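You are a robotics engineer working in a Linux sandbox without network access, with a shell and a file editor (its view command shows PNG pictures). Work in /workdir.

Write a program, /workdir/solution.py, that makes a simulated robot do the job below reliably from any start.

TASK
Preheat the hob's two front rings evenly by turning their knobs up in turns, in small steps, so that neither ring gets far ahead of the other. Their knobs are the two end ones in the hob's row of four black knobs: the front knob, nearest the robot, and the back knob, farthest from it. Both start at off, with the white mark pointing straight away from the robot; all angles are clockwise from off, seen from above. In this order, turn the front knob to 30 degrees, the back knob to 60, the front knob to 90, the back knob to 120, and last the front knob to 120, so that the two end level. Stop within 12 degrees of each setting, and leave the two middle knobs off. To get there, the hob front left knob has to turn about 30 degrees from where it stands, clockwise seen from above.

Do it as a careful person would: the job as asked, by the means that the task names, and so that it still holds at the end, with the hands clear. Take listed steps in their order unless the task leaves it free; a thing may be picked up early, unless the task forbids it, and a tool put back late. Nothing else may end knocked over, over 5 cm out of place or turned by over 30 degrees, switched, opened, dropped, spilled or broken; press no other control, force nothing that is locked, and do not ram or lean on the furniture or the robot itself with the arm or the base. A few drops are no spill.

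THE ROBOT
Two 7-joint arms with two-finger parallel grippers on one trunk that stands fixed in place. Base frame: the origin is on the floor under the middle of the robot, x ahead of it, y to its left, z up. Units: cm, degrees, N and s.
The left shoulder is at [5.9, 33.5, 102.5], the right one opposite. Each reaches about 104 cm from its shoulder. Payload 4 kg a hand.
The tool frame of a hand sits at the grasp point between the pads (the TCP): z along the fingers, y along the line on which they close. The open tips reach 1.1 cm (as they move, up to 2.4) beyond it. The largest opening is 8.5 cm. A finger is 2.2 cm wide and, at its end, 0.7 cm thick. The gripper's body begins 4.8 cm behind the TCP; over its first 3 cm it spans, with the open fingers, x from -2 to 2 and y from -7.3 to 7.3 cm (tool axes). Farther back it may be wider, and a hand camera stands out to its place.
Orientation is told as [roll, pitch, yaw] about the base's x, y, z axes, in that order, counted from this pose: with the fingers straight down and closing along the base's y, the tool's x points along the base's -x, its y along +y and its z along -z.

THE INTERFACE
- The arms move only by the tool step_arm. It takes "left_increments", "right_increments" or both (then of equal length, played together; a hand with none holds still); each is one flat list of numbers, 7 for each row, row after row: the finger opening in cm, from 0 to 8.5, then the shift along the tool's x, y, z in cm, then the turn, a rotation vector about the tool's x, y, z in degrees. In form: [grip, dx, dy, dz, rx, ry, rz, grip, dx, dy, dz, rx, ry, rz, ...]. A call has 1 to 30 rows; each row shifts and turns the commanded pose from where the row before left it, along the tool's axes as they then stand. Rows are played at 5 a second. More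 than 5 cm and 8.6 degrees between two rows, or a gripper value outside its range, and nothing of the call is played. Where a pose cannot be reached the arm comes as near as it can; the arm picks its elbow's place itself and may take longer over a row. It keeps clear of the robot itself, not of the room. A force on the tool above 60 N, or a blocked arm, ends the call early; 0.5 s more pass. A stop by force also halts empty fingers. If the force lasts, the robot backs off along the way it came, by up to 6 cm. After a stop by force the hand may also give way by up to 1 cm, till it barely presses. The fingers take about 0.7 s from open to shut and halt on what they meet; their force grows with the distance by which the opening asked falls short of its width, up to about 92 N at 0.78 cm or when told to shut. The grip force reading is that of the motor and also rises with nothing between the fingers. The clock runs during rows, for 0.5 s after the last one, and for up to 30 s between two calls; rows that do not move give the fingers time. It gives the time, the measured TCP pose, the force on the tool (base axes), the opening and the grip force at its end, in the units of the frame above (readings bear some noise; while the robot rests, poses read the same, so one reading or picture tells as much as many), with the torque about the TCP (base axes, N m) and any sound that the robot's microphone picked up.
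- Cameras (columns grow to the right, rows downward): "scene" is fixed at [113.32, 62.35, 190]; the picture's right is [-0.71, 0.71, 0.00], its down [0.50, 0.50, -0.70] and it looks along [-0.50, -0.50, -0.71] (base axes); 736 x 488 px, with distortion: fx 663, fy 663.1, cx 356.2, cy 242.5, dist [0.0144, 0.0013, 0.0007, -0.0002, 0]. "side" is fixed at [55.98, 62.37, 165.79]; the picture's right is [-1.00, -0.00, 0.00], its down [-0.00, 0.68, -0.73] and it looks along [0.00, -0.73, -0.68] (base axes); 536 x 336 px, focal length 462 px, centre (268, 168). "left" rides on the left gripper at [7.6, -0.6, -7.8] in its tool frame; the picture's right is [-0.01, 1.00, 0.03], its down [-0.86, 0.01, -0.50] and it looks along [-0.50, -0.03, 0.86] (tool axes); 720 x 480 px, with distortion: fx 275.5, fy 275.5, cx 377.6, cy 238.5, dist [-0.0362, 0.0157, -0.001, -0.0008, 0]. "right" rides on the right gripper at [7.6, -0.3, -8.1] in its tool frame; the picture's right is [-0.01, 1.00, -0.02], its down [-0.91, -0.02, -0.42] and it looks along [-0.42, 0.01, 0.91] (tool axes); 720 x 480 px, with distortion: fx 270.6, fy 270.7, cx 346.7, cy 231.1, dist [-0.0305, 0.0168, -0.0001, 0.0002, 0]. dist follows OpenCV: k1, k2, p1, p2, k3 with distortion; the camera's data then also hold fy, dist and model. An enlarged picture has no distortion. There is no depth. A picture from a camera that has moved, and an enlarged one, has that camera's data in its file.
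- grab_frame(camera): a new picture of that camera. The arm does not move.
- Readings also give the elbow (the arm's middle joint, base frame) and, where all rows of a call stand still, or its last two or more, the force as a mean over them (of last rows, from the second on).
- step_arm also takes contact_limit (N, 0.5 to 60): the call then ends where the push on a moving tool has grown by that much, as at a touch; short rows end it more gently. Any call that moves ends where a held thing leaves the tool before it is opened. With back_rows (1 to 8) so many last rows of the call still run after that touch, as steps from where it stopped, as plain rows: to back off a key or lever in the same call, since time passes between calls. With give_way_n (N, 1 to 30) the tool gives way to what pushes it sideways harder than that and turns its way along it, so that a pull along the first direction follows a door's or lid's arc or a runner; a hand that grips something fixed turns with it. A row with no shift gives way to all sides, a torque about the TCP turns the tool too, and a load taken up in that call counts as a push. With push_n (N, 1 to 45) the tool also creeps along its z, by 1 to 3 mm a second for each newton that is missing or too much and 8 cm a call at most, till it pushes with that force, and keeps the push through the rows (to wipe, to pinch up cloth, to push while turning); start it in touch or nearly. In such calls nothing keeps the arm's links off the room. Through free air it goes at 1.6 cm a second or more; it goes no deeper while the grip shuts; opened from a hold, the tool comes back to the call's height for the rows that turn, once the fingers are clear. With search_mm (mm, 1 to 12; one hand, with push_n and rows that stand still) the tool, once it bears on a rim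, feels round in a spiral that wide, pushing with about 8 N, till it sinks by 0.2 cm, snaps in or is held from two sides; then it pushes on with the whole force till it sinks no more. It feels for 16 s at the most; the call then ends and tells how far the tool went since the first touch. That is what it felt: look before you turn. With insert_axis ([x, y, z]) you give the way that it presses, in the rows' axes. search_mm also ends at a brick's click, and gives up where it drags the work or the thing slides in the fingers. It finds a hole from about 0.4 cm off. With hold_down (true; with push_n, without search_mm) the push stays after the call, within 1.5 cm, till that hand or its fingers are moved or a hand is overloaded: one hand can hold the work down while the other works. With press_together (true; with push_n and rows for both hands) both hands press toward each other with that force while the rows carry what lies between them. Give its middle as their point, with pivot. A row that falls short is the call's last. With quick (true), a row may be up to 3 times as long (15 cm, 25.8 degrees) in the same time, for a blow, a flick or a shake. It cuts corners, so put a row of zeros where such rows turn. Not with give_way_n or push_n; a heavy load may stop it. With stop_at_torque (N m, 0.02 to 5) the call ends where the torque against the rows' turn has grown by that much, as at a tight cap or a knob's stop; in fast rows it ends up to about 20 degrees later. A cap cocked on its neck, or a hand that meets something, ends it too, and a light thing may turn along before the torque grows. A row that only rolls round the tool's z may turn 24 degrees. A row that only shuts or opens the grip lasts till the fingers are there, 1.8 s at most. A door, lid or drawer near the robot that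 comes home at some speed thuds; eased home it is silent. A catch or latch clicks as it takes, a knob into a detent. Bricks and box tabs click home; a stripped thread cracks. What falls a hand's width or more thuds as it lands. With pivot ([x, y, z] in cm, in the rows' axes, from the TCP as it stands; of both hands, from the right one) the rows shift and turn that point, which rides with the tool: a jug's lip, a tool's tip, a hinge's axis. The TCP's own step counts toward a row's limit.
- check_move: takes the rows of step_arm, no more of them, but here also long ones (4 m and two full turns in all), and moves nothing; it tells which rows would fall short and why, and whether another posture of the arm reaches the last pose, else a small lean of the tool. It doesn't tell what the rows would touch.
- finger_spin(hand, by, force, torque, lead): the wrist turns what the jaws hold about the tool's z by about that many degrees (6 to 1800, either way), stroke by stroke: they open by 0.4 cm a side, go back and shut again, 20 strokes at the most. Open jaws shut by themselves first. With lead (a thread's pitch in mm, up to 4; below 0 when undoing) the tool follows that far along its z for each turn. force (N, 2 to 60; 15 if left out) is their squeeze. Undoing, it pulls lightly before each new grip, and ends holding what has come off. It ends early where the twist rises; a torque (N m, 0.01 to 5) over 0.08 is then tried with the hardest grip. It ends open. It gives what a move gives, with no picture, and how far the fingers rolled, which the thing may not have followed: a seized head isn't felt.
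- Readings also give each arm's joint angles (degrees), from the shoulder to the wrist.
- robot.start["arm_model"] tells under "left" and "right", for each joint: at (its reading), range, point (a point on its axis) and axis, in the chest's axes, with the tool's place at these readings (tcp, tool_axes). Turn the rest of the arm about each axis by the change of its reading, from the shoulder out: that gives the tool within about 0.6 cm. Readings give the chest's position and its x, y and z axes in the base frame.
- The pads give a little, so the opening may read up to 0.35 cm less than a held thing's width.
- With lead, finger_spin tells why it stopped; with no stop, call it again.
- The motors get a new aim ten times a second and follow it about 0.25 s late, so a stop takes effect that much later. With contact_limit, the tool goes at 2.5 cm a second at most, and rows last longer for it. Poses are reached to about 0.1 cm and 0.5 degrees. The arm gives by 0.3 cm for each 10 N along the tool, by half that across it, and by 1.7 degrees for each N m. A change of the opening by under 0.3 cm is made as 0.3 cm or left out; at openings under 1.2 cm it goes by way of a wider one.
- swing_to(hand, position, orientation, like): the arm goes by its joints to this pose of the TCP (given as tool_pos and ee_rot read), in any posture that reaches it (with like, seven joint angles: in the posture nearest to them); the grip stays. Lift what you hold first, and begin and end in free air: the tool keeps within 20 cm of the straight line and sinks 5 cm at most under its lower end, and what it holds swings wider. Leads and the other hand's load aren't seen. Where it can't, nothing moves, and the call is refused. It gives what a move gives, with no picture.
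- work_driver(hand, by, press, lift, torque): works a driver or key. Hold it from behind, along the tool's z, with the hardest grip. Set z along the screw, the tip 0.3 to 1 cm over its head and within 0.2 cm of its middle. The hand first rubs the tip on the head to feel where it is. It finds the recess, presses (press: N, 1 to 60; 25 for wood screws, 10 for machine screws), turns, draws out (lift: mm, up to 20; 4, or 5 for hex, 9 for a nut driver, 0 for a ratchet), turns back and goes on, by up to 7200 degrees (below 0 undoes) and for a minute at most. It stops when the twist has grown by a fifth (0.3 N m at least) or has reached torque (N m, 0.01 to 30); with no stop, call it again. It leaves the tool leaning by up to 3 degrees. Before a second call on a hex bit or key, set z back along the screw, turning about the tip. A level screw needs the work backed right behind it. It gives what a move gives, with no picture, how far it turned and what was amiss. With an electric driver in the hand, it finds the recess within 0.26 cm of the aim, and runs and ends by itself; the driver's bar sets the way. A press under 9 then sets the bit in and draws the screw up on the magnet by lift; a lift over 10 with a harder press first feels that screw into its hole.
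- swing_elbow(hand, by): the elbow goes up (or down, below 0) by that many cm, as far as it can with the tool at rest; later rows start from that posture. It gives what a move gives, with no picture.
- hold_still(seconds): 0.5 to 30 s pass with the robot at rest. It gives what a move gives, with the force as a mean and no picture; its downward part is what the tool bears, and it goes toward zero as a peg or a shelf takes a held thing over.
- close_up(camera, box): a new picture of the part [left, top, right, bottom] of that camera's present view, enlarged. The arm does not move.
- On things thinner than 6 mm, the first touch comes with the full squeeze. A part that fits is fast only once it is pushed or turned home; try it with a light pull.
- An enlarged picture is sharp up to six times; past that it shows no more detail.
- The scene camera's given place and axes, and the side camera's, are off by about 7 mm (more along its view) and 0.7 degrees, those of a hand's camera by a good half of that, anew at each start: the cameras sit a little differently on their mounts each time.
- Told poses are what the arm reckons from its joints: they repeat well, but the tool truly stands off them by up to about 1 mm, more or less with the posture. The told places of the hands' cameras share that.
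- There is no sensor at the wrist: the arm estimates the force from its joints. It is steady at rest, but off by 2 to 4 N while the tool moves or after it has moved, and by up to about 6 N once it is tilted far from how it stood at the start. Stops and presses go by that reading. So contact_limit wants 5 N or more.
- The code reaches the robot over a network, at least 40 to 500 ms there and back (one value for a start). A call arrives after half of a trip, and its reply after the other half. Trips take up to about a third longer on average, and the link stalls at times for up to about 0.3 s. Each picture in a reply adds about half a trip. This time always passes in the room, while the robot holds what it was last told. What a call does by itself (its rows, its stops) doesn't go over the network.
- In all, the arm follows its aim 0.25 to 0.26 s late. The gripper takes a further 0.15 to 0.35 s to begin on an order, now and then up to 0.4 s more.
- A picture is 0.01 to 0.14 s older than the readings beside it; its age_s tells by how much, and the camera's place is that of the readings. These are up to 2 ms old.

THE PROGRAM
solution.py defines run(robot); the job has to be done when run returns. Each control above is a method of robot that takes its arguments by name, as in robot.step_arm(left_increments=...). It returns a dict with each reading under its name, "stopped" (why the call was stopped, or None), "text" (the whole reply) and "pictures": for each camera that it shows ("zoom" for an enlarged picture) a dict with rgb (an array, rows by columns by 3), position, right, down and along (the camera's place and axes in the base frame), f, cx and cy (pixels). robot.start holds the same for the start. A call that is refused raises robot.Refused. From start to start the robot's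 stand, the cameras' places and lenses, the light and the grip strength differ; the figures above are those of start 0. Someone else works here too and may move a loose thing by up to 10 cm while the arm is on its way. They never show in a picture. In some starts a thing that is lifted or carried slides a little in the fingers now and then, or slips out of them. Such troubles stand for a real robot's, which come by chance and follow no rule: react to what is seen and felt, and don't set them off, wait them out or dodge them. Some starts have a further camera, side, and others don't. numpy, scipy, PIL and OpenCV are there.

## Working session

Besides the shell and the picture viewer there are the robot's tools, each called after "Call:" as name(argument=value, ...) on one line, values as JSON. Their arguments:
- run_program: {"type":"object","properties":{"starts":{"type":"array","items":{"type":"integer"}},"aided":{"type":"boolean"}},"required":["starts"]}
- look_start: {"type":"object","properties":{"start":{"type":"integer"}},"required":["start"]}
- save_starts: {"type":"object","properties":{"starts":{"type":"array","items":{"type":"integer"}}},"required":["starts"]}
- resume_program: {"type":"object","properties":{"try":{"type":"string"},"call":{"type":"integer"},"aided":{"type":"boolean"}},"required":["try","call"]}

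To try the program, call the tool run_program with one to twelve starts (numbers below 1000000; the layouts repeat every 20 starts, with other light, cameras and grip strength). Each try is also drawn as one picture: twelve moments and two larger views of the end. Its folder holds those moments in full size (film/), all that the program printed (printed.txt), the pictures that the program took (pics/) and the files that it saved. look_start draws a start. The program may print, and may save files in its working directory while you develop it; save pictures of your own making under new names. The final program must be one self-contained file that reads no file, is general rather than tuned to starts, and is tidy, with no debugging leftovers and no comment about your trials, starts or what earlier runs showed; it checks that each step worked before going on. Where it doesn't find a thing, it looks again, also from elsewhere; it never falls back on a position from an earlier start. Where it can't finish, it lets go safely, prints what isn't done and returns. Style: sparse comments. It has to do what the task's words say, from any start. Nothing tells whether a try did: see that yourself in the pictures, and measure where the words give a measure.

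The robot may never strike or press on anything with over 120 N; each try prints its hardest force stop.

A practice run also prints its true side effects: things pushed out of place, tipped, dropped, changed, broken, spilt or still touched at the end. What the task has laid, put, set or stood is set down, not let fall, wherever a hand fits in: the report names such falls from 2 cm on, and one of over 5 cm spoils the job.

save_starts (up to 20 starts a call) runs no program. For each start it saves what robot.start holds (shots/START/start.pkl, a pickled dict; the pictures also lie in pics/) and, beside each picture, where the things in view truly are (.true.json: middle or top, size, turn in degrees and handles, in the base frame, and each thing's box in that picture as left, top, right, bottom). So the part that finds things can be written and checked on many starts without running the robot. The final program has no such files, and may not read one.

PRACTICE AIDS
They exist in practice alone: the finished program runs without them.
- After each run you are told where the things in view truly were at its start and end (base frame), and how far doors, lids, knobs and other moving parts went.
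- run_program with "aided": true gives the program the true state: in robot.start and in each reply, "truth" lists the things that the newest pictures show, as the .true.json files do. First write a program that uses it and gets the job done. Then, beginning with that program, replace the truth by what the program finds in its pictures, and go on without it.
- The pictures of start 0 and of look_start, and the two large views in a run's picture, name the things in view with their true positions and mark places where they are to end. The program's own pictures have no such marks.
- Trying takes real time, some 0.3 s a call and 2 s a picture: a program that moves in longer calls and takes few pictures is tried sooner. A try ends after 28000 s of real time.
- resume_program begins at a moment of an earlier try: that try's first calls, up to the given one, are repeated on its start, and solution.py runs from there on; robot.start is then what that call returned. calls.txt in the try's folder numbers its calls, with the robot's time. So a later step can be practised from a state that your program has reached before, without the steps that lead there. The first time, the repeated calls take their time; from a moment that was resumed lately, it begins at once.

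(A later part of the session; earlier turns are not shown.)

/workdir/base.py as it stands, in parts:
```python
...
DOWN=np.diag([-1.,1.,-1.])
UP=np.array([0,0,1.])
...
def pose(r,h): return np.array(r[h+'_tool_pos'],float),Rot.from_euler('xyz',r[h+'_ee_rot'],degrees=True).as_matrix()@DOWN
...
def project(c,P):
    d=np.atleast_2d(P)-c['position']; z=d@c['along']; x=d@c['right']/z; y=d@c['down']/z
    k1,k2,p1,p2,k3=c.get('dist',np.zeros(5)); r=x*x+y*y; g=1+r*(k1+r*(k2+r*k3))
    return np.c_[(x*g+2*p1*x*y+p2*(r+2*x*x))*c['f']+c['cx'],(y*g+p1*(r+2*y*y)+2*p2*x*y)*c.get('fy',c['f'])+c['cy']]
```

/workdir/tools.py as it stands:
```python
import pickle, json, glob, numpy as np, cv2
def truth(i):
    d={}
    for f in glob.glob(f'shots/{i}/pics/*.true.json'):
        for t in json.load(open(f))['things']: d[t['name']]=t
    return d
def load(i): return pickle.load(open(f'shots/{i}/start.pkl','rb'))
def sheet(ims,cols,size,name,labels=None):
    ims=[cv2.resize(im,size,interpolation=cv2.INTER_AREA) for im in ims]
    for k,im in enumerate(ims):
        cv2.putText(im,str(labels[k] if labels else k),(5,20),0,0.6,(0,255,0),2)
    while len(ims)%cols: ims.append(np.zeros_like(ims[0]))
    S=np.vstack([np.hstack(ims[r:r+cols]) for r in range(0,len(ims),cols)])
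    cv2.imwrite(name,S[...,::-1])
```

```bash
cd /workdir; R=runs/002_start14; ls $R $R/pics | head -80 | tr '\n' ' '; grep -v "times; it" $R/printed.txt | cut -c1-700
```

```text
runs/002_start14: calls.txt film film.png log.pkl pics printed.txt solution.py  runs/002_start14/pics: 000_left.json 000_left.png 000_right.json 000_right.png 000_scene.json 000_scene.png 000_side.json 000_side.png 006_right.json 006_right.png 008_right.json 008_right.png 009_zoom.json 009_zoom.png 013_right.json 013_right.png 014_zoom.json 014_zoom.png 015_zoom.json 015_zoom.png 016_zoom.json 016_zoom.png 018_right.json 018_right.png 020_zoom.json 020_zoom.png 021_zoom.json 021_zoom.png 022_zoom.json 022_zoom.png 025_right.json 025_right.png 027_zoom.json 027_zoom.png 029_zoom.json 029_zoom.png 032_right.json 032_right.png 033_zoom.json 033_zoom.png 036_right.json 036_right.png 037_zoom.json 037_zoom.png 040_right.json 040_right.png 041_zoom.json 041_zoom.png 042_zoom.json 042_zoom.png 044_right.json 044_right.png 045_zoom.json 045_zoom.png 046_zoom.json 046_zoom.png go 4.1 None [35.04, 42.05, 116.61] [-0.3, -0.1, 0.0] [0.2, -1.6, 0.5] [0.4, -0.02, -0.1] 8.52 0.1 [-92.9, 18.0, -99.9, 84.2, 17.7, 98.5, 175.3] [4.1, 45.4, 142.7]  [180.0, 180.0, 180.0, 180.0]
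time_s: 4.1
left_tool_pos: [35.04, 42.05, 116.61]
left_ee_rot: [-0.3, -0.1, 0.0]
left_force: [0.2, -1.6, 0.5]
left_wrist_torque: [0.4, -0.02, -0.1]
left_gripper_width: 8.52
left_finger_force: 0.1
left_joint angles: [-92.9, 18.0, -99.9, 84.2, 17.7, 98.5, 175.3]
left_elbow: [4.1, 45.4, 142.7]
right_tool_pos: [42.04, -18.57, 108.51]
right_ee_rot: [0.0, 0.0, 0.1]
right_force: [0.7, -0.2, 0.0]
right_wrist_torque: [0.11, 0.09, -0.03]
right_gripper_width: 8.52
right_finger_force: 0.1
right_joint angles: [-22.7, 19.9, -62.3, 86.1, 17.6, 84.6, 140.3]
right_elbow: [18.41, -39.11, 142.21]
left joints allow a turn about the tool's z of: [30.0, -360.0]
chest position: [0.01, -0.01, 102.47]
chest axes: [[1.0, 0.0, 0.0], [0.0, 1.0, 0.0], [0.0, 0.0, 1.0]] []
1 {'stopped': None, 'text': 'right hand would fall short: row 4, 5, 6, 7, 8 (row 4: joint 6, 7 at its end (1 is at the shoulder); short by 0.2 cm and 20.0 degrees; another posture of the arm reaches the last pose)', 'right hand would fall short': 'row 4, 5, 6, 7, 8 (row 4: joint 6, 7 at its end (1 is at the shoulder); short by 0.2 cm and 20.0 degrees; another posture of the arm reaches the last pose)', 'truth': [{'name': 'hob front left knob', 'centre': [56.1, -2.7, 91.3], 'handles': [[56.1, -2.7, 91.6]], 'moves': 'turns', 'axis': [0.0, 0.0, 1.0], 'pivot': [56.1, -2.7, 90.0], 'now': 180.0, 'shut_open': [180.0, 0.0]}, {'name': 'hob front right knob', 'centre': [90.2, 0.6, 91.3], 'handles': [[
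-1 {'stopped': None, 'text': 'every row is in reach', 'every row is in reach': '', 'truth': [{'name': 'hob front left knob', 'centre': [56.1, -2.7, 91.3], 'handles': [[56.1, -2.7, 91.6]], 'moves': 'turns', 'axis': [0.0, 0.0, 1.0], 'pivot': [56.1, -2.7, 90.0], 'now': 180.0, 'shut_open': [180.0, 0.0]}, {'name': 'hob front right knob', 'centre': [90.2, 0.6, 91.3], 'handles': [[90.2, 0.6, 91.6]], 'moves': 'turns', 'axis': [0.0, 0.0, 1.0], 'pivot': [90.2, 0.6, 90.0], 'now': 180.0, 'shut_open': [180.0, 0.0]}, {'name': 'hob back left knob', 'centre': [67.4, -1.6, 91.3], 'handles': [[67.4, -1.6, 91.6]], 'moves': 'turns', 'axis': [0.0, 0.0, 1.0], 'pivot': [67.4, -1.6, 90.0], 'now': 180.0, 'shut_open'
go 6.5 None [53.08, -2.71, 106.54] [-0.1, 0.1, 0.1] [-0.2, 0.0, 0.4] [-0.02, -0.13, -0.01] 8.52 0.0 [13.3, 43.2, -50.8, 51.4, 32.2, 96.8, 129.3] [33.9, -27.2, 133.5]  [180.0, 180.0, 180.0, 180.0]
go 8.2 None [56.11, -2.72, 99.65] [0.0, 0.1, 0.1] [-2.0, -2.4, 1.8] [0.29, -0.34, -0.04] 8.52 0.1 [12.1, 48.2, -49.0, 55.1, 34.2, 88.9, 129.8] [36.49, -27.3, 130.92]  [180.0, 180.0, 180.0, 180.0]
go 10.2 None [56.14, -2.74, 99.6] [0.0, 0.0, 9.9] [-0.1, -1.0, 1.5] [0.16, -0.01, -0.05] 8.52 0.0 [11.5, 48.7, -50.8, 55.4, 35.6, 89.1, 138.8] [36.81, -27.58, 130.63]  [180.0, 180.0, 180.0, 180.0]
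go 13.6 None [56.11, -2.66, 99.68] [0.2, -0.1, -90.3] [-0.5, -1.7, 1.0] [0.13, 0.08, -0.14] 8.52 0.0 [18.3, 43.7, -30.4, 55.8, 20.8, 84.9, 46.5] [33.62, -24.49, 133.11]  [180.0, 180.0, 180.0, 180.0]
go 18.6 None [56.17, -2.66, 99.52] [-0.1, 0.0, -178.9] [0.6, -0.2, 1.5] [0.02, 0.09, -0.12] 8.52 0.0 [26.4, 41.2, -10.3, 56.4, 6.7, 82.9, -33.9] [31.0, -21.22, 134.21]  [180.0, 180.0, 180.0, 180.0]
go 21.4 None [56.05, -2.74, 96.57] [0.0, -0.1, -164.7] [-2.0, -0.3, 2.5] [0.15, -0.3, -0.06] 6.53 0.1 [24.9, 42.2, -13.3, 60.3, 9.0, 78.5, -21.3] [31.79, -21.7, 133.81]  [180.0, 180.0, 180.0, 180.0]
go 23.7 None [56.09, -2.68, 92.85] [0.0, -0.1, -164.9] [-2.0, -1.0, 2.5] [0.02, -0.31, -0.08] 6.53 0.1 [24.2, 43.9, -14.3, 64.3, 10.3, 73.1, -22.5] [32.71, -21.6, 132.91]  [180.0, 180.0, 180.0, 180.0]
grip 26.5 None [56.09, -2.62, 92.92] [-0.1, 0.0, -164.8] [-0.7, 0.4, 2.8] [-0.16, -0.28, -0.05] 3.28 32.6 [24.2, 43.8, -14.4, 64.3, 10.2, 73.0, -22.5] [32.71, -21.6, 132.91]  [179.9, 180.0, 180.0, 180.0]
go 29.3 None [56.09, -2.64, 92.93] [-0.3, -0.1, 165.0] [-0.4, 2.5, 3.4] [-0.41, 0.32, -0.06] 3.28 32.9 [27.5, 43.1, -7.1, 64.7, 4.8, 72.4, -49.1] [31.7, -20.2, 133.31]  [149.6, 180.0, 180.0, 180.0]
time_s: 29.3
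left_tool_pos: [35.04, 42.06, 116.59]
left_ee_rot: [0.0, 0.1, 0.0]
left_force: [-0.6, -1.1, 0.7]
left_wrist_torque: [0.33, -0.03, -0.1]
left_gripper_width: 8.52
left_finger_force: 0.1
left_joint angles: [-92.5, 17.9, -99.5, 84.1, 17.8, 98.6, 175.3]
left_elbow: [4.21, 45.31, 142.7]
right_tool_pos: [56.09, -2.64, 92.93]
right_ee_rot: [-0.3, -0.1, 165.0]
right_force: [-0.4, 2.5, 3.4]
right_wrist_torque: [-0.41, 0.32, -0.06]
right_gripper_width: 3.28
right_finger_force: 32.9
right_joint angles: [27.5, 43.1, -7.1, 64.7, 4.8, 72.4, -49.1]
right_elbow: [31.7, -20.2, 133.31]
right joints allow a turn about the tool's z of: [150.0, -250.0]
chest position: [0.01, -0.0, 102.47]
chest axes: [[1.0, 0.0, 0.0], [0.0, 1.0, -0.0001], [0.0, 0.0001, 1.0]]
open 31.5 None [56.17, -2.7, 92.95] [-0.1, 0.3, 165.0] [-0.6, 1.0, 0.4] [-0.21, -0.05, -0.12] 6.57 0.1 [27.7, 43.0, -6.9, 64.9, 5.1, 72.1, -49.4] [31.61, -20.21, 133.31]  [149.3, 180.0, 180.0, 180.0]
go 32.7 None [56.03, -2.78, 100.54] [0.1, -0.2, 165.0] [-0.5, 0.7, -0.1] [-0.05, -0.09, -0.02] 8.52 0.1 [28.0, 40.7, -6.8, 55.0, 4.3, 84.7, -48.6] [30.42, -20.61, 134.4]  [149.3, 180.0, 180.0, 180.0]
go 36.0 None [86.26, -1.06, 100.69] [0.1, 45.8, -158.0] [-1.3, -2.6, 0.6] [0.36, -0.23, 0.15] 8.52 0.1 [17.0, 53.1, -12.6, 48.2, 16.3, 33.9, -8.3] [38.3, -23.7, 127.89]  [149.3, 180.0, 180.0, 180.0]
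go 38.7 None [90.24, 0.66, 97.08] [-0.1, 48.3, -143.4] [-0.1, -1.8, 2.0] [0.11, 0.12, 0.2] 8.52 0.1 [7.5, 67.2, -40.7, 33.2, 27.2, 39.1, 13.1] [44.38, -28.6, 119.18]  [149.3, 180.0, 180.0, 180.0]
```

View /workdir/runs/002_start14/film.png

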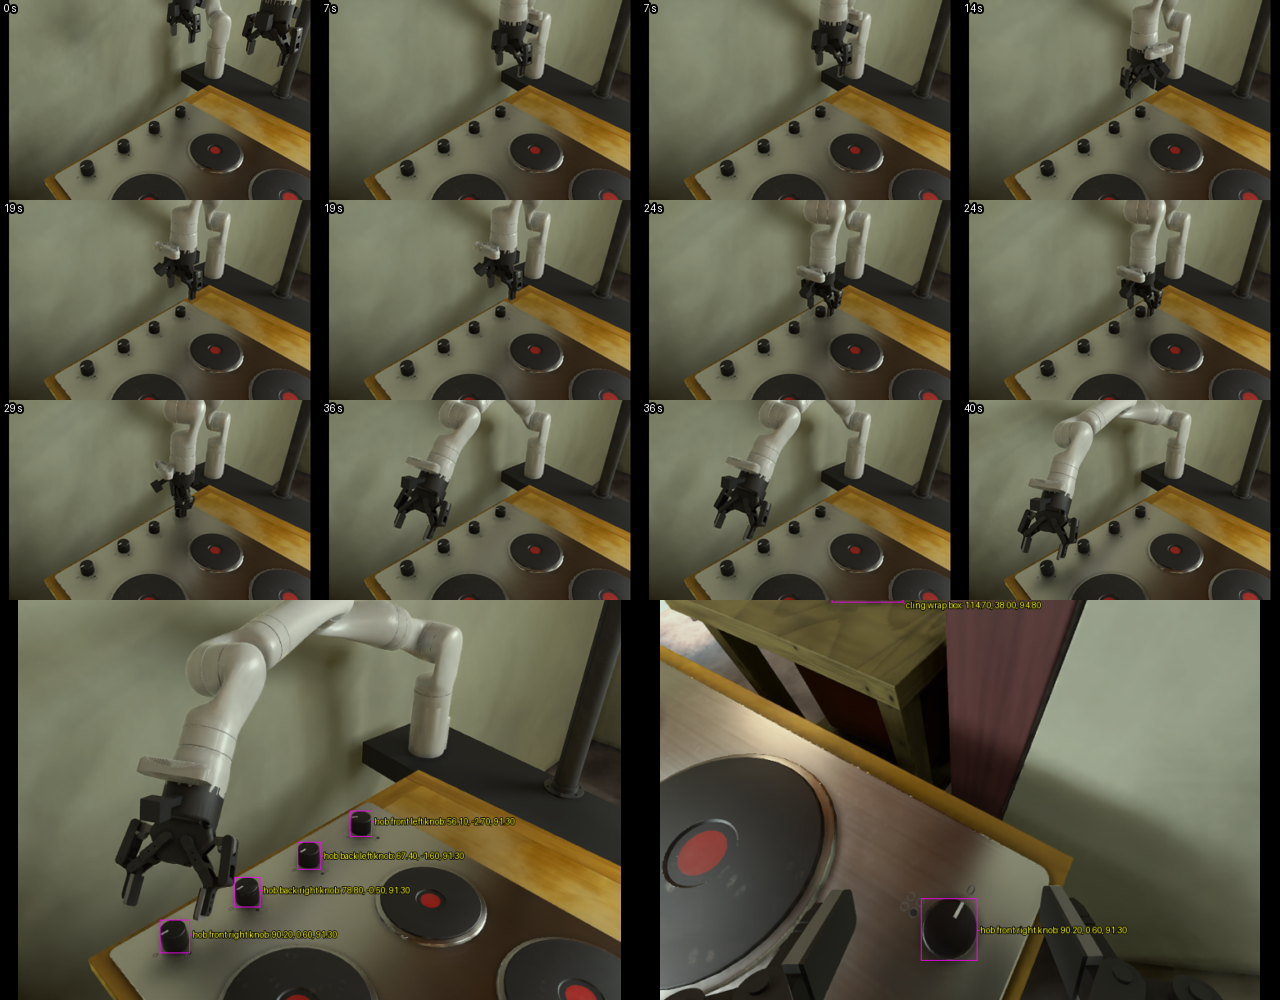

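```bash
cd /workdir; python3 -c "
from tools import *
from base import *
L=pickle.load(open('runs/002_start14/log.pkl','rb'))
tags=['f0','f90','f180','fturned','sidegrip','b1','side180','scene90','sideb1']
sheet([L[t][0]['pictures']['zoom']['rgb'] for t in tags],3,(600,400),'v/z.png',tags)
print(list(L['a'][0]))
"; cat runs/002_start14/calls.txt | cut -c1-150 | head -8
```

```text
['stopped', 'text', 'taken', 'truth', 'pictures']
1 4.1 s step_arm
2 4.4 s check_move
3 4.6 s check_move
4 6.5 s step_arm
5 6.9 s grab_frame
6 8.2 s step_arm
7 8.5 s grab_frame
8 8.9 s close_up
```

View /workdir/v/z.png

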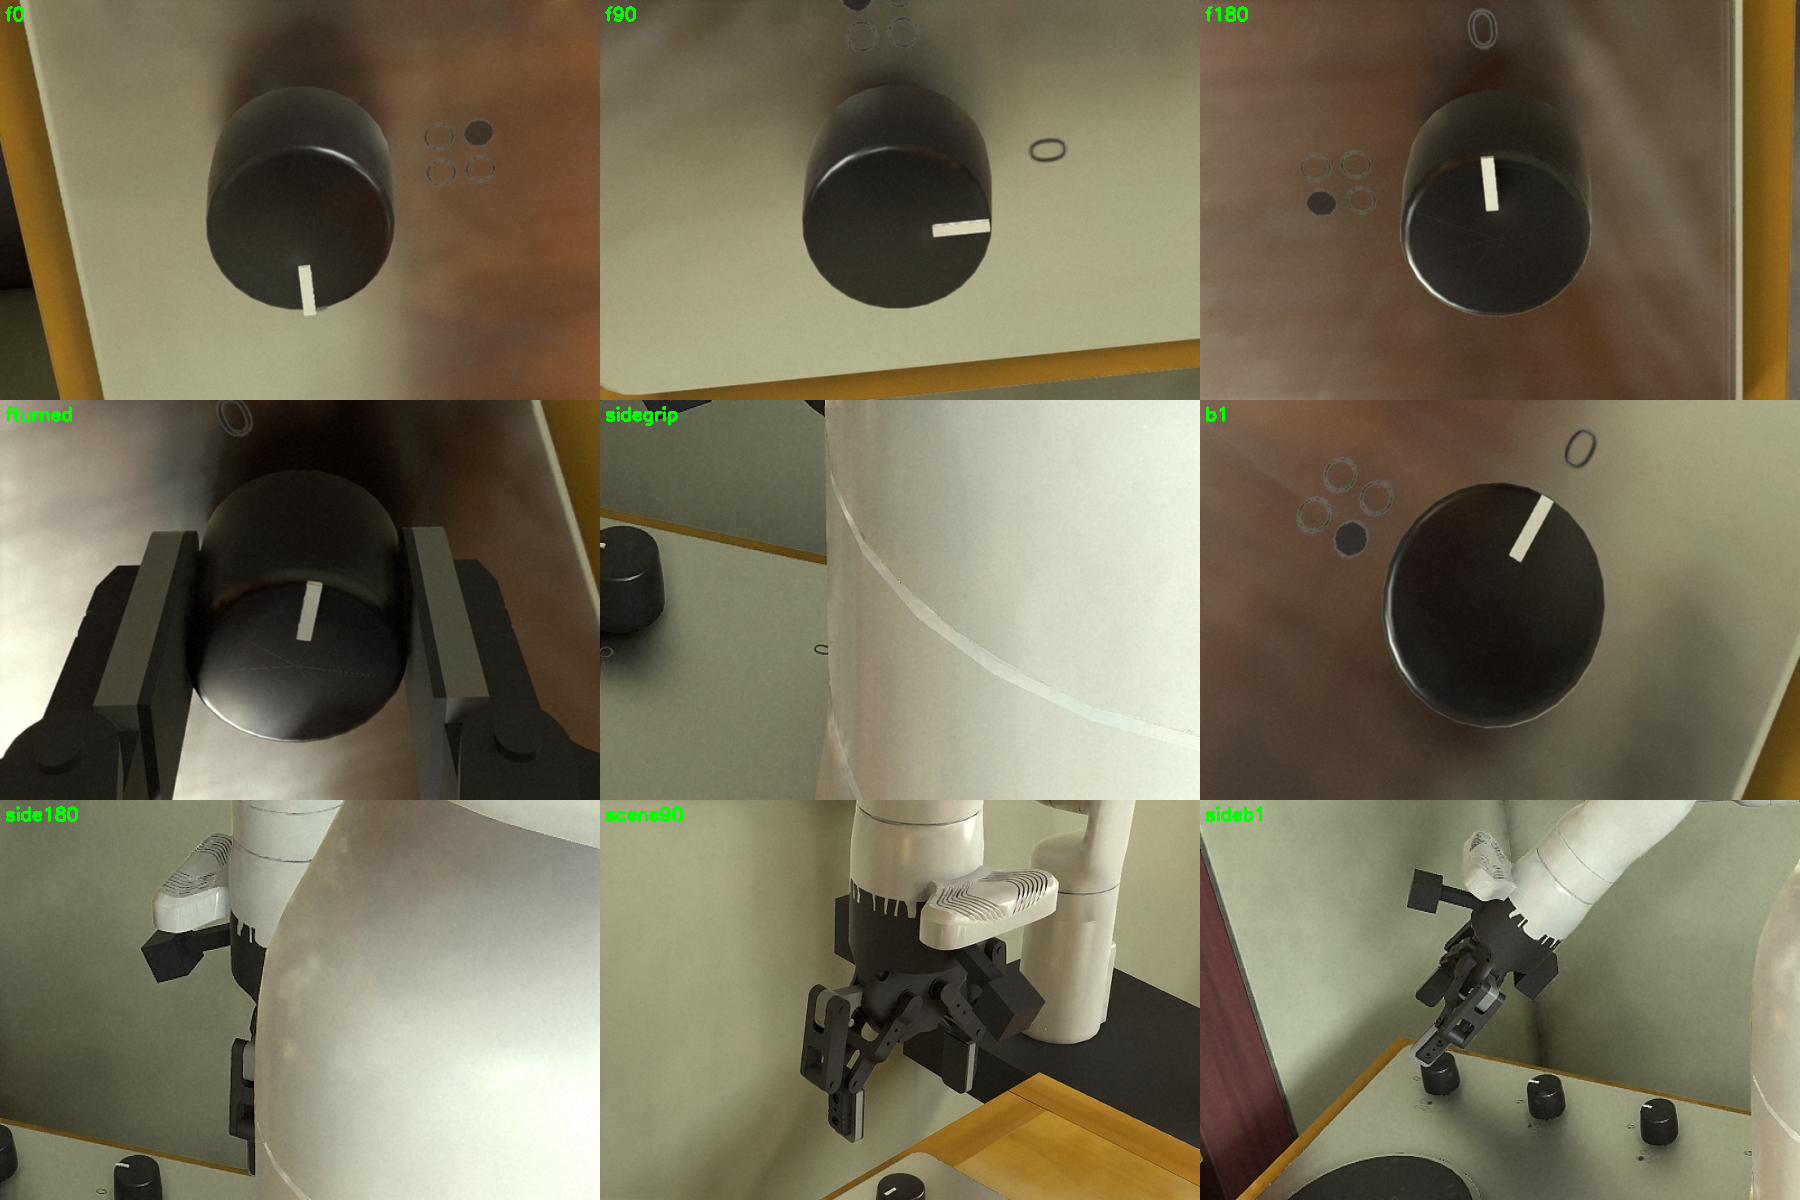

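```bash
cd /workdir; cat > box.py <<'E'
from tools import *
from base import *
import itertools,sys
L=pickle.load(open('runs/002_start14/log.pkl','rb'))
X,Y,Z=(-3.5,-6.5),(-2,2),(-8,-13)
def ov(c,p,R,half):
    u,v=project(c,p+R@[-2,0,-8])[0]; x0,y0=int(u-half),int(v-half); s=300/half
    im=cv2.warpAffine(c['rgb'],np.array([[s,0,-x0*s],[0,s,-y0*s]]),(600,600),flags=cv2.INTER_CUBIC)
    im=(255*(im/255.)**0.55).astype(np.uint8)
    P=lambda q:tuple(((project(c,p+R@np.array(q,float))[0]-[x0,y0])*s).astype(int).tolist())
    C=list(itertools.product(X,Y,Z))
    for a,b in itertools.combinations(C,2):
        if sum(i!=j for i,j in zip(a,b))==1: cv2.line(im,P(a),P(b),(0,255,0),1)
    for y in (-4.25,4.25):
        cv2.line(im,P([-1.1,y,1.1]),P([1.1,y,1.1]),(255,0,0),1)
    return im
ims=[]
def ps(p,e): return np.array(p),Rot.from_euler('xyz',e,degrees=True).as_matrix()@DOWN
ims.append(ov(L['sideb1'][0]['pictures']['zoom'],*ps([90.24, 0.66, 97.08],[-0.1, 48.3, -143.4]),110))
for i,c,h in [(1,'scene','right'),(4,'scene','left'),(8,'scene','left'),(0,'side','left'),(12,'scene','left')]:
    s=load(i);p,R=pose(s,h);cam=s['pictures'][c]
    ims.append(ov(cam,p,R,13*cam['f']/np.linalg.norm(cam['position']-p-8*UP)))
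sheet(ims,3,(600,600),'v/z.png')
E
python3 box.py
```

```text
(no output)
```

View /workdir/v/z.png

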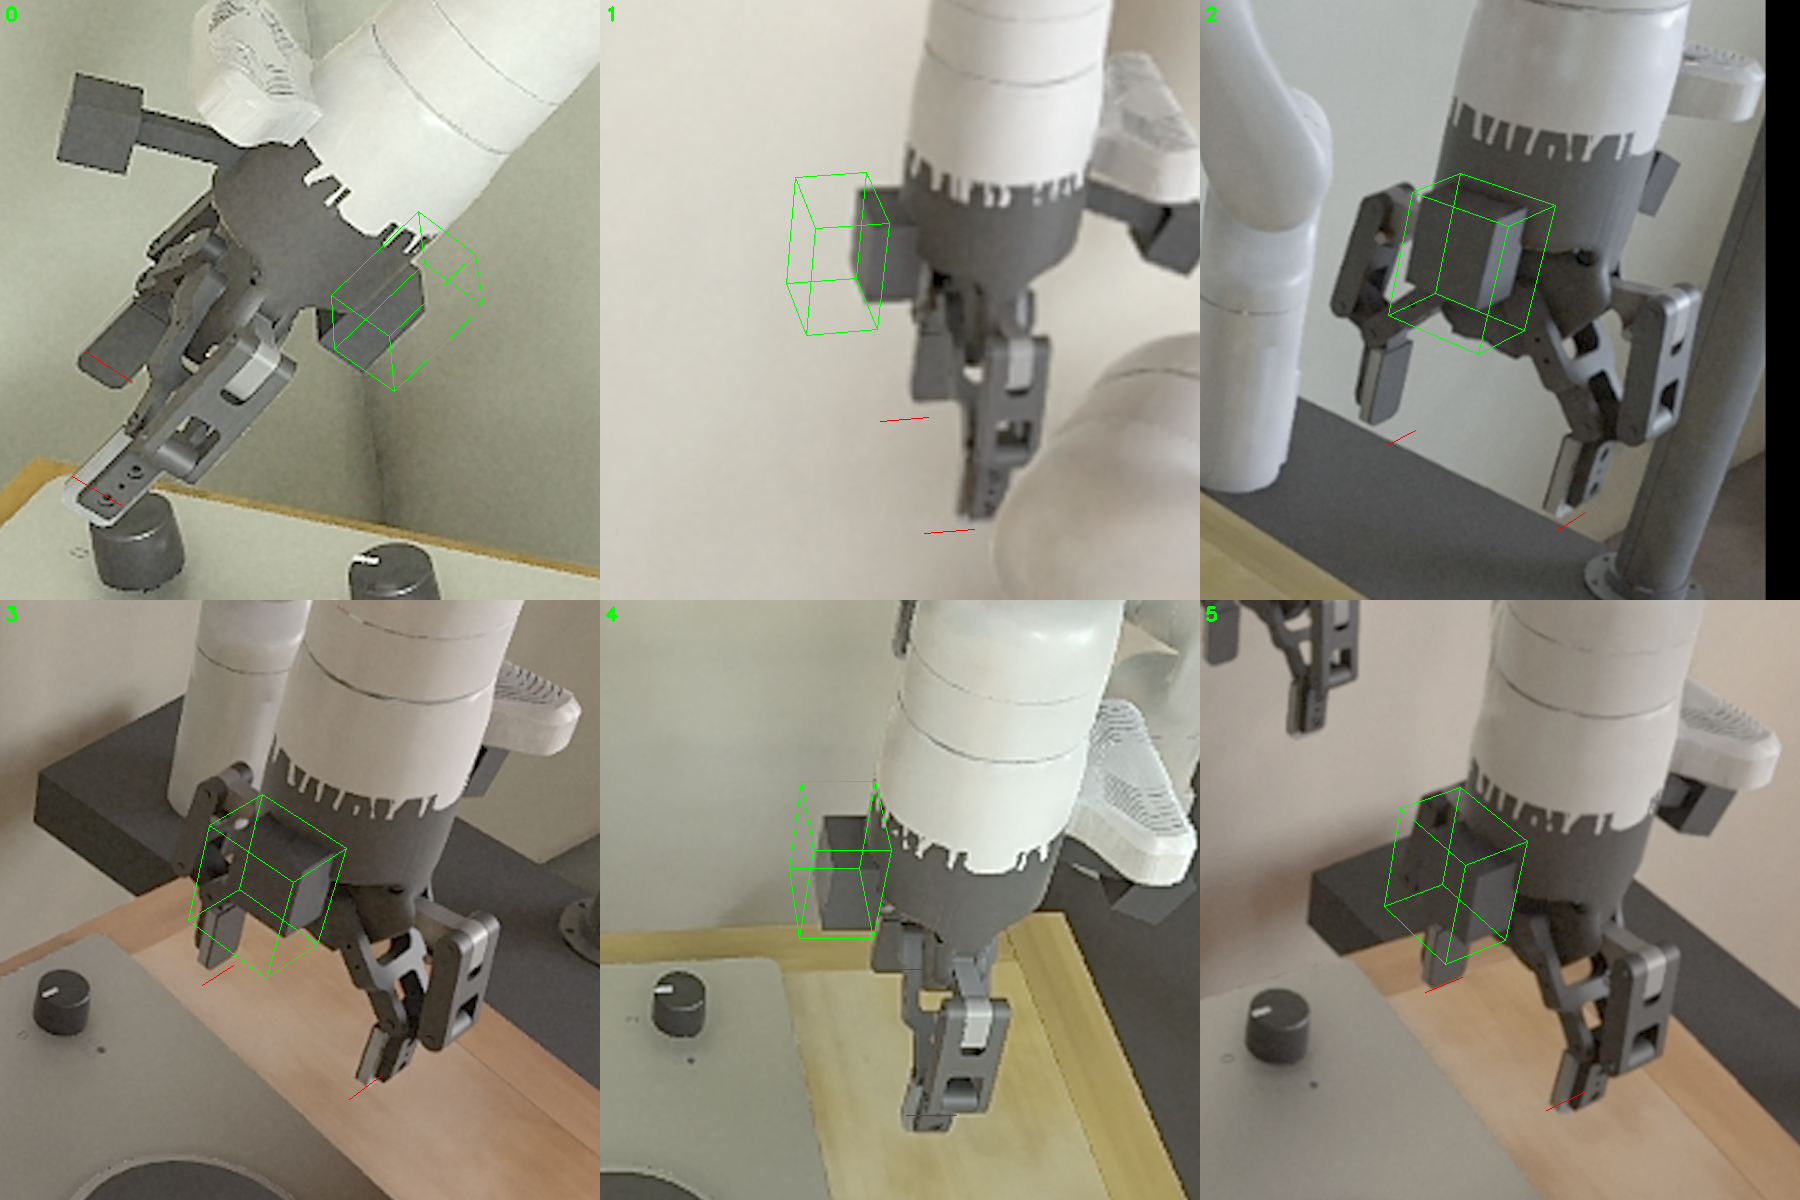

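Call:
save_starts(starts=[20,21,22,23,24,25,26,27,28,29,30,31,32,33,34,35,36,37,38,39])

```text
shots/20: start.pkl, pics/000_scene.true.json, pics/000_right.true.json, pics/000_left.true.json, pics/000_side.true.json
shots/21: start.pkl, pics/000_scene.true.json, pics/000_right.true.json, pics/000_left.true.json, pics/000_side.true.json
shots/22: start.pkl, pics/000_scene.true.json, pics/000_right.true.json, pics/000_left.true.json, pics/000_side.true.json
shots/23: start.pkl, pics/000_scene.true.json, pics/000_right.true.json, pics/000_left.true.json, pics/000_side.true.json
shots/24: start.pkl, pics/000_scene.true.json, pics/000_right.true.json, pics/000_left.true.json, pics/000_side.true.json
shots/25: start.pkl, pics/000_scene.true.json, pics/000_right.true.json, pics/000_left.true.json, pics/000_side.true.json
shots/26: start.pkl, pics/000_scene.true.json, pics/000_right.true.json, pics/000_left.true.json, pics/000_side.true.json
shots/27: start.pkl, pics/000_scene.true.json, pics/000_right.true.json, pics/000_left.true.json, pics/000_side.true.json
shots/28: start.pkl, pics/000_scene.true.json, pics/000_right.true.json, pics/000_left.true.json, pics/000_side.true.json
shots/29: start.pkl, pics/000_scene.true.json, pics/000_right.true.json, pics/000_left.true.json, pics/000_side.true.json
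shots/30: start.pkl, pics/000_scene.true.json, pics/000_right.true.json, pics/000_left.true.json, pics/000_side.true.json
shots/31: start.pkl, pics/000_scene.true.json, pics/000_right.true.json, pics/000_left.true.json, pics/000_side.true.json
shots/32: start.pkl, pics/000_scene.true.json, pics/000_right.true.json, pics/000_left.true.json, pics/000_side.true.json
shots/33: start.pkl, pics/000_scene.true.json, pics/000_right.true.json, pics/000_left.true.json, pics/000_side.true.json
shots/34: start.pkl, pics/000_scene.true.json, pics/000_right.true.json, pics/000_left.true.json, pics/000_side.true.json
shots/35: start.pkl, pics/000_scene.true.json, pics/000_right.true.json, pics/000_left.true.json, pics/000_side.true.json
shots/36: start.pkl, pics/000_scene.true.json, pics/000_right.true.json, pics/000_left.true.json, pics/000_side.true.json
shots/37: start.pkl, pics/000_scene.true.json, pics/000_right.true.json, pics/000_left.true.json, pics/000_side.true.json
shots/38: start.pkl, pics/000_scene.true.json, pics/000_right.true.json, pics/000_left.true.json, pics/000_side.true.json
shots/39: start.pkl, pics/000_scene.true.json, pics/000_right.true.json, pics/000_left.true.json, pics/000_side.true.json
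```

Call:
save_starts(starts=[40,41,42,43,44,45,46,47,48,49,50,51,52,53,54,55,56,57,58,59])

```text
shots/40: start.pkl, pics/000_scene.true.json, pics/000_right.true.json, pics/000_left.true.json, pics/000_side.true.json
shots/41: start.pkl, pics/000_scene.true.json, pics/000_right.true.json, pics/000_left.true.json, pics/000_side.true.json
shots/42: start.pkl, pics/000_scene.true.json, pics/000_right.true.json, pics/000_left.true.json, pics/000_side.true.json
shots/43: start.pkl, pics/000_scene.true.json, pics/000_right.true.json, pics/000_left.true.json, pics/000_side.true.json
shots/44: start.pkl, pics/000_scene.true.json, pics/000_right.true.json, pics/000_left.true.json, pics/000_side.true.json
shots/45: start.pkl, pics/000_scene.true.json, pics/000_right.true.json, pics/000_left.true.json, pics/000_side.true.json
shots/46: start.pkl, pics/000_scene.true.json, pics/000_right.true.json, pics/000_left.true.json, pics/000_side.true.json
shots/47: start.pkl, pics/000_scene.true.json, pics/000_right.true.json, pics/000_left.true.json, pics/000_side.true.json
shots/48: start.pkl, pics/000_scene.true.json, pics/000_right.true.json, pics/000_left.true.json, pics/000_side.true.json
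shots/49: start.pkl, pics/000_scene.true.json, pics/000_right.true.json, pics/000_left.true.json, pics/000_side.true.json
shots/50: start.pkl, pics/000_scene.true.json, pics/000_right.true.json, pics/000_left.true.json, pics/000_side.true.json
shots/51: start.pkl, pics/000_scene.true.json, pics/000_right.true.json, pics/000_left.true.json, pics/000_side.true.json
shots/52: start.pkl, pics/000_scene.true.json, pics/000_right.true.json, pics/000_left.true.json, pics/000_side.true.json
shots/53: start.pkl, pics/000_scene.true.json, pics/000_right.true.json, pics/000_left.true.json, pics/000_side.true.json
shots/54: start.pkl, pics/000_scene.true.json, pics/000_right.true.json, pics/000_left.true.json, pics/000_side.true.json
shots/55: start.pkl, pics/000_scene.true.json, pics/000_right.true.json, pics/000_left.true.json, pics/000_side.true.json
shots/56: start.pkl, pics/000_scene.true.json, pics/000_right.true.json, pics/000_left.true.json, pics/000_side.true.json
shots/57: start.pkl, pics/000_scene.true.json, pics/000_right.true.json, pics/000_left.true.json, pics/000_side.true.json
shots/58: start.pkl, pics/000_scene.true.json, pics/000_right.true.json, pics/000_left.true.json, pics/000_side.true.json
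shots/59: start.pkl, pics/000_scene.true.json, pics/000_right.true.json, pics/000_left.true.json, pics/000_side.true.json
```

Call:
save_starts(starts=[60,61,62,63,64,65,66,67,68,69,70,71,72,73,74,75,76,77,78,79])

```text
shots/60: start.pkl, pics/000_scene.true.json, pics/000_right.true.json, pics/000_left.true.json, pics/000_side.true.json
shots/61: start.pkl, pics/000_scene.true.json, pics/000_right.true.json, pics/000_left.true.json, pics/000_side.true.json
shots/62: start.pkl, pics/000_scene.true.json, pics/000_right.true.json, pics/000_left.true.json, pics/000_side.true.json
shots/63: start.pkl, pics/000_scene.true.json, pics/000_right.true.json, pics/000_left.true.json, pics/000_side.true.json
shots/64: start.pkl, pics/000_scene.true.json, pics/000_right.true.json, pics/000_left.true.json, pics/000_side.true.json
shots/65: start.pkl, pics/000_scene.true.json, pics/000_right.true.json, pics/000_left.true.json, pics/000_side.true.json
shots/66: start.pkl, pics/000_scene.true.json, pics/000_right.true.json, pics/000_left.true.json, pics/000_side.true.json
shots/67: start.pkl, pics/000_scene.true.json, pics/000_right.true.json, pics/000_left.true.json, pics/000_side.true.json
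shots/68: start.pkl, pics/000_scene.true.json, pics/000_right.true.json, pics/000_left.true.json, pics/000_side.true.json
shots/69: start.pkl, pics/000_scene.true.json, pics/000_right.true.json, pics/000_left.true.json, pics/000_side.true.json
shots/70: start.pkl, pics/000_scene.true.json, pics/000_right.true.json, pics/000_left.true.json, pics/000_side.true.json
shots/71: start.pkl, pics/000_scene.true.json, pics/000_right.true.json, pics/000_left.true.json, pics/000_side.true.json
shots/72: start.pkl, pics/000_scene.true.json, pics/000_right.true.json, pics/000_left.true.json, pics/000_side.true.json
shots/73: start.pkl, pics/000_scene.true.json, pics/000_right.true.json, pics/000_left.true.json, pics/000_side.true.json
shots/74: start.pkl, pics/000_scene.true.json, pics/000_right.true.json, pics/000_left.true.json, pics/000_side.true.json
shots/75: start.pkl, pics/000_scene.true.json, pics/000_right.true.json, pics/000_left.true.json, pics/000_side.true.json
shots/76: start.pkl, pics/000_scene.true.json, pics/000_right.true.json, pics/000_left.true.json, pics/000_side.true.json
shots/77: start.pkl, pics/000_scene.true.json, pics/000_right.true.json, pics/000_left.true.json, pics/000_side.true.json
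shots/78: start.pkl, pics/000_scene.true.json, pics/000_right.true.json, pics/000_left.true.json, pics/000_side.true.json
shots/79: start.pkl, pics/000_scene.true.json, pics/000_right.true.json, pics/000_left.true.json, pics/000_side.true.json
```

Call:
save_starts(starts=[80,81,82,83,84,85,86,87,88,89,90,91,92,93,94,95,96,97,98,99])

```text
shots/80: start.pkl, pics/000_scene.true.json, pics/000_right.true.json, pics/000_left.true.json, pics/000_side.true.json
shots/81: start.pkl, pics/000_scene.true.json, pics/000_right.true.json, pics/000_left.true.json, pics/000_side.true.json
shots/82: start.pkl, pics/000_scene.true.json, pics/000_right.true.json, pics/000_left.true.json, pics/000_side.true.json
shots/83: start.pkl, pics/000_scene.true.json, pics/000_right.true.json, pics/000_left.true.json, pics/000_side.true.json
shots/84: start.pkl, pics/000_scene.true.json, pics/000_right.true.json, pics/000_left.true.json, pics/000_side.true.json
shots/85: start.pkl, pics/000_scene.true.json, pics/000_right.true.json, pics/000_left.true.json, pics/000_side.true.json
shots/86: start.pkl, pics/000_scene.true.json, pics/000_right.true.json, pics/000_left.true.json, pics/000_side.true.json
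shots/87: start.pkl, pics/000_scene.true.json, pics/000_right.true.json, pics/000_left.true.json, pics/000_side.true.json
shots/88: start.pkl, pics/000_scene.true.json, pics/000_right.true.json, pics/000_left.true.json, pics/000_side.true.json
shots/89: start.pkl, pics/000_scene.true.json, pics/000_right.true.json, pics/000_left.true.json, pics/000_side.true.json
shots/90: start.pkl, pics/000_scene.true.json, pics/000_right.true.json, pics/000_left.true.json, pics/000_side.true.json
shots/91: start.pkl, pics/000_scene.true.json, pics/000_right.true.json, pics/000_left.true.json, pics/000_side.true.json
shots/92: start.pkl, pics/000_scene.true.json, pics/000_right.true.json, pics/000_left.true.json, pics/000_side.true.json
shots/93: start.pkl, pics/000_scene.true.json, pics/000_right.true.json, pics/000_left.true.json, pics/000_side.true.json
shots/94: start.pkl, pics/000_scene.true.json, pics/000_right.true.json, pics/000_left.true.json, pics/000_side.true.json
shots/95: start.pkl, pics/000_scene.true.json, pics/000_right.true.json, pics/000_left.true.json, pics/000_side.true.json
shots/96: start.pkl, pics/000_scene.true.json, pics/000_right.true.json, pics/000_left.true.json, pics/000_side.true.json
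shots/97: start.pkl, pics/000_scene.true.json, pics/000_right.true.json, pics/000_left.true.json, pics/000_side.true.json
shots/98: start.pkl, pics/000_scene.true.json, pics/000_right.true.json, pics/000_left.true.json, pics/000_side.true.json
shots/99: start.pkl, pics/000_scene.true.json, pics/000_right.true.json, pics/000_left.true.json, pics/000_side.true.json
```

```bash
cd /workdir; python3 -c "
from tools import *
for l in range(20):
  o=[]
  for i in range(l,100,20):
    t=truth(i); s=load(i)
    F=np.array(t['hob front left knob']['centre']);B=np.array(t['hob front right knob']['centre'])
    D=min(np.hypot(B[0]-5.9,B[1]-y) for y in (33.5,-33.5))
    for th in range(0,91):
        r=31*np.sin(np.radians(th)); z=B[2]+1.4+31*np.cos(np.radians(th))-102.5
        if np.sqrt(D*D+r*r-2*D*r*np.cos(np.radians(15))+z*z)<71: break
    o.append('%.0f,%.0f,%.0f h%.0f s%.1f t%d%s'%(*B,np.degrees(np.arctan2(*(B-F)[1::-1])),np.linalg.norm(B-F)/3,th,'' if 'side' in s['pictures'] else '*'))
  print(l,' | '.join(o))
"
```

```text
0 84,8,98 h4 s11.6 t32 | 84,8,98 h4 s11.6 t32 | 84,8,98 h4 s11.6 t32 | 84,8,98 h4 s11.6 t32 | 84,8,98 h4 s11.6 t32
1 87,-8,90 h-1 s11.2 t32 | 87,-8,90 h-1 s11.2 t32 | 87,-8,90 h-1 s11.2 t32 | 87,-8,90 h-1 s11.2 t32 | 87,-8,90 h-1 s11.2 t32
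2 77,-19,93 h-6 s11.6 t10 | 77,-19,93 h-6 s11.6 t10 | 77,-19,93 h-6 s11.6 t10 | 77,-19,93 h-6 s11.6 t10 | 77,-19,93 h-6 s11.6 t10
3 63,-51,91 h-39 s10.5 t0 | 63,-51,91 h-39 s10.5 t0 | 63,-51,91 h-39 s10.5 t0 | 63,-51,91 h-39 s10.5 t0 | 63,-51,91 h-39 s10.5 t0
4 83,-19,88 h-4 s11.2 t18 | 83,-19,88 h-4 s11.2 t18 | 83,-19,88 h-4 s11.2 t18 | 83,-19,88 h-4 s11.2 t18 | 83,-19,88 h-4 s11.2 t18
5 77,-10,90 h-2 s11.7 t14 | 77,-10,90 h-2 s11.7 t14 | 77,-10,90 h-2 s11.7 t14 | 77,-10,90 h-2 s11.7 t14 | 77,-10,90 h-2 s11.7 t14
6 94,-30,98 h-6 s13.2 t42 | 94,-30,98 h-6 s13.2 t42 | 94,-30,98 h-6 s13.2 t42 | 94,-30,98 h-6 s13.2 t42 | 94,-30,98 h-6 s13.2 t42
7 86,-2,102 h2 s11.8 t41 | 86,-2,102 h2 s11.8 t41 | 86,-2,102 h2 s11.8 t41 | 86,-2,102 h2 s11.8 t41 | 86,-2,102 h2 s11.8 t41
8 85,-15,94 h-6 s11.7 t27 | 85,-15,94 h-6 s11.7 t27 | 85,-15,94 h-6 s11.7 t27 | 85,-15,94 h-6 s11.7 t27 | 85,-15,94 h-6 s11.7 t27
9 72,-58,102 h-39 s13.4 t14 | 72,-58,102 h-39 s13.4 t14 | 72,-58,102 h-39 s13.4 t14 | 72,-58,102 h-39 s13.4 t14 | 72,-58,102 h-39 s13.4 t14
10 83,6,91 h5 s10.5 t28 | 83,6,91 h5 s10.5 t28 | 83,6,91 h5 s10.5 t28 | 83,6,91 h5 s10.5 t28 | 83,6,91 h5 s10.5 t28
11 79,-2,90 h-1 s10.8 t22 | 79,-2,90 h-1 s10.8 t22 | 79,-2,90 h-1 s10.8 t22 | 79,-2,90 h-1 s10.8 t22 | 79,-2,90 h-1 s10.8 t22
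12 84,-15,100 h-6 s12.9 t30 | 84,-15,100 h-6 s12.9 t30 | 84,-15,100 h-6 s12.9 t30 | 84,-15,100 h-6 s12.9 t30 | 84,-15,100 h-6 s12.9 t30
13 86,-7,99 h-3 s11.8 t37 | 86,-7,99 h-3 s11.8 t37 | 86,-7,99 h-3 s11.8 t37 | 86,-7,99 h-3 s11.8 t37 | 86,-7,99 h-3 s11.8 t37
14 90,1,91 h6 s11.4 t45 | 90,1,91 h6 s11.4 t45 | 90,1,91 h6 s11.4 t45 | 90,1,91 h6 s11.4 t45 | 90,1,91 h6 s11.4 t45
15 87,-12,90 h-5 s11.0 t31 | 87,-12,90 h-5 s11.0 t31 | 87,-12,90 h-5 s11.0 t31 | 87,-12,90 h-5 s11.0 t31 | 87,-12,90 h-5 s11.0 t31
16 86,0,98 h3 s11.6 t40 | 86,0,98 h3 s11.6 t40 | 86,0,98 h3 s11.6 t40 | 86,0,98 h3 s11.6 t40 | 86,0,98 h3 s11.6 t40
17 90,1,92 h5 s10.9 t44 | 90,1,92 h5 s10.9 t44 | 90,1,92 h5 s10.9 t44 | 90,1,92 h5 s10.9 t44 | 90,1,92 h5 s10.9 t44
18 88,-11,99 h-4 s12.2 t38 | 88,-11,99 h-4 s12.2 t38 | 88,-11,99 h-4 s12.2 t38 | 88,-11,99 h-4 s12.2 t38 | 88,-11,99 h-4 s12.2 t38
19 83,-2,89 h2 s11.9 t28 | 83,-2,89 h2 s11.9 t28 | 83,-2,89 h2 s11.9 t28 | 83,-2,89 h2 s11.9 t28 | 83,-2,89 h2 s11.9 t28
```

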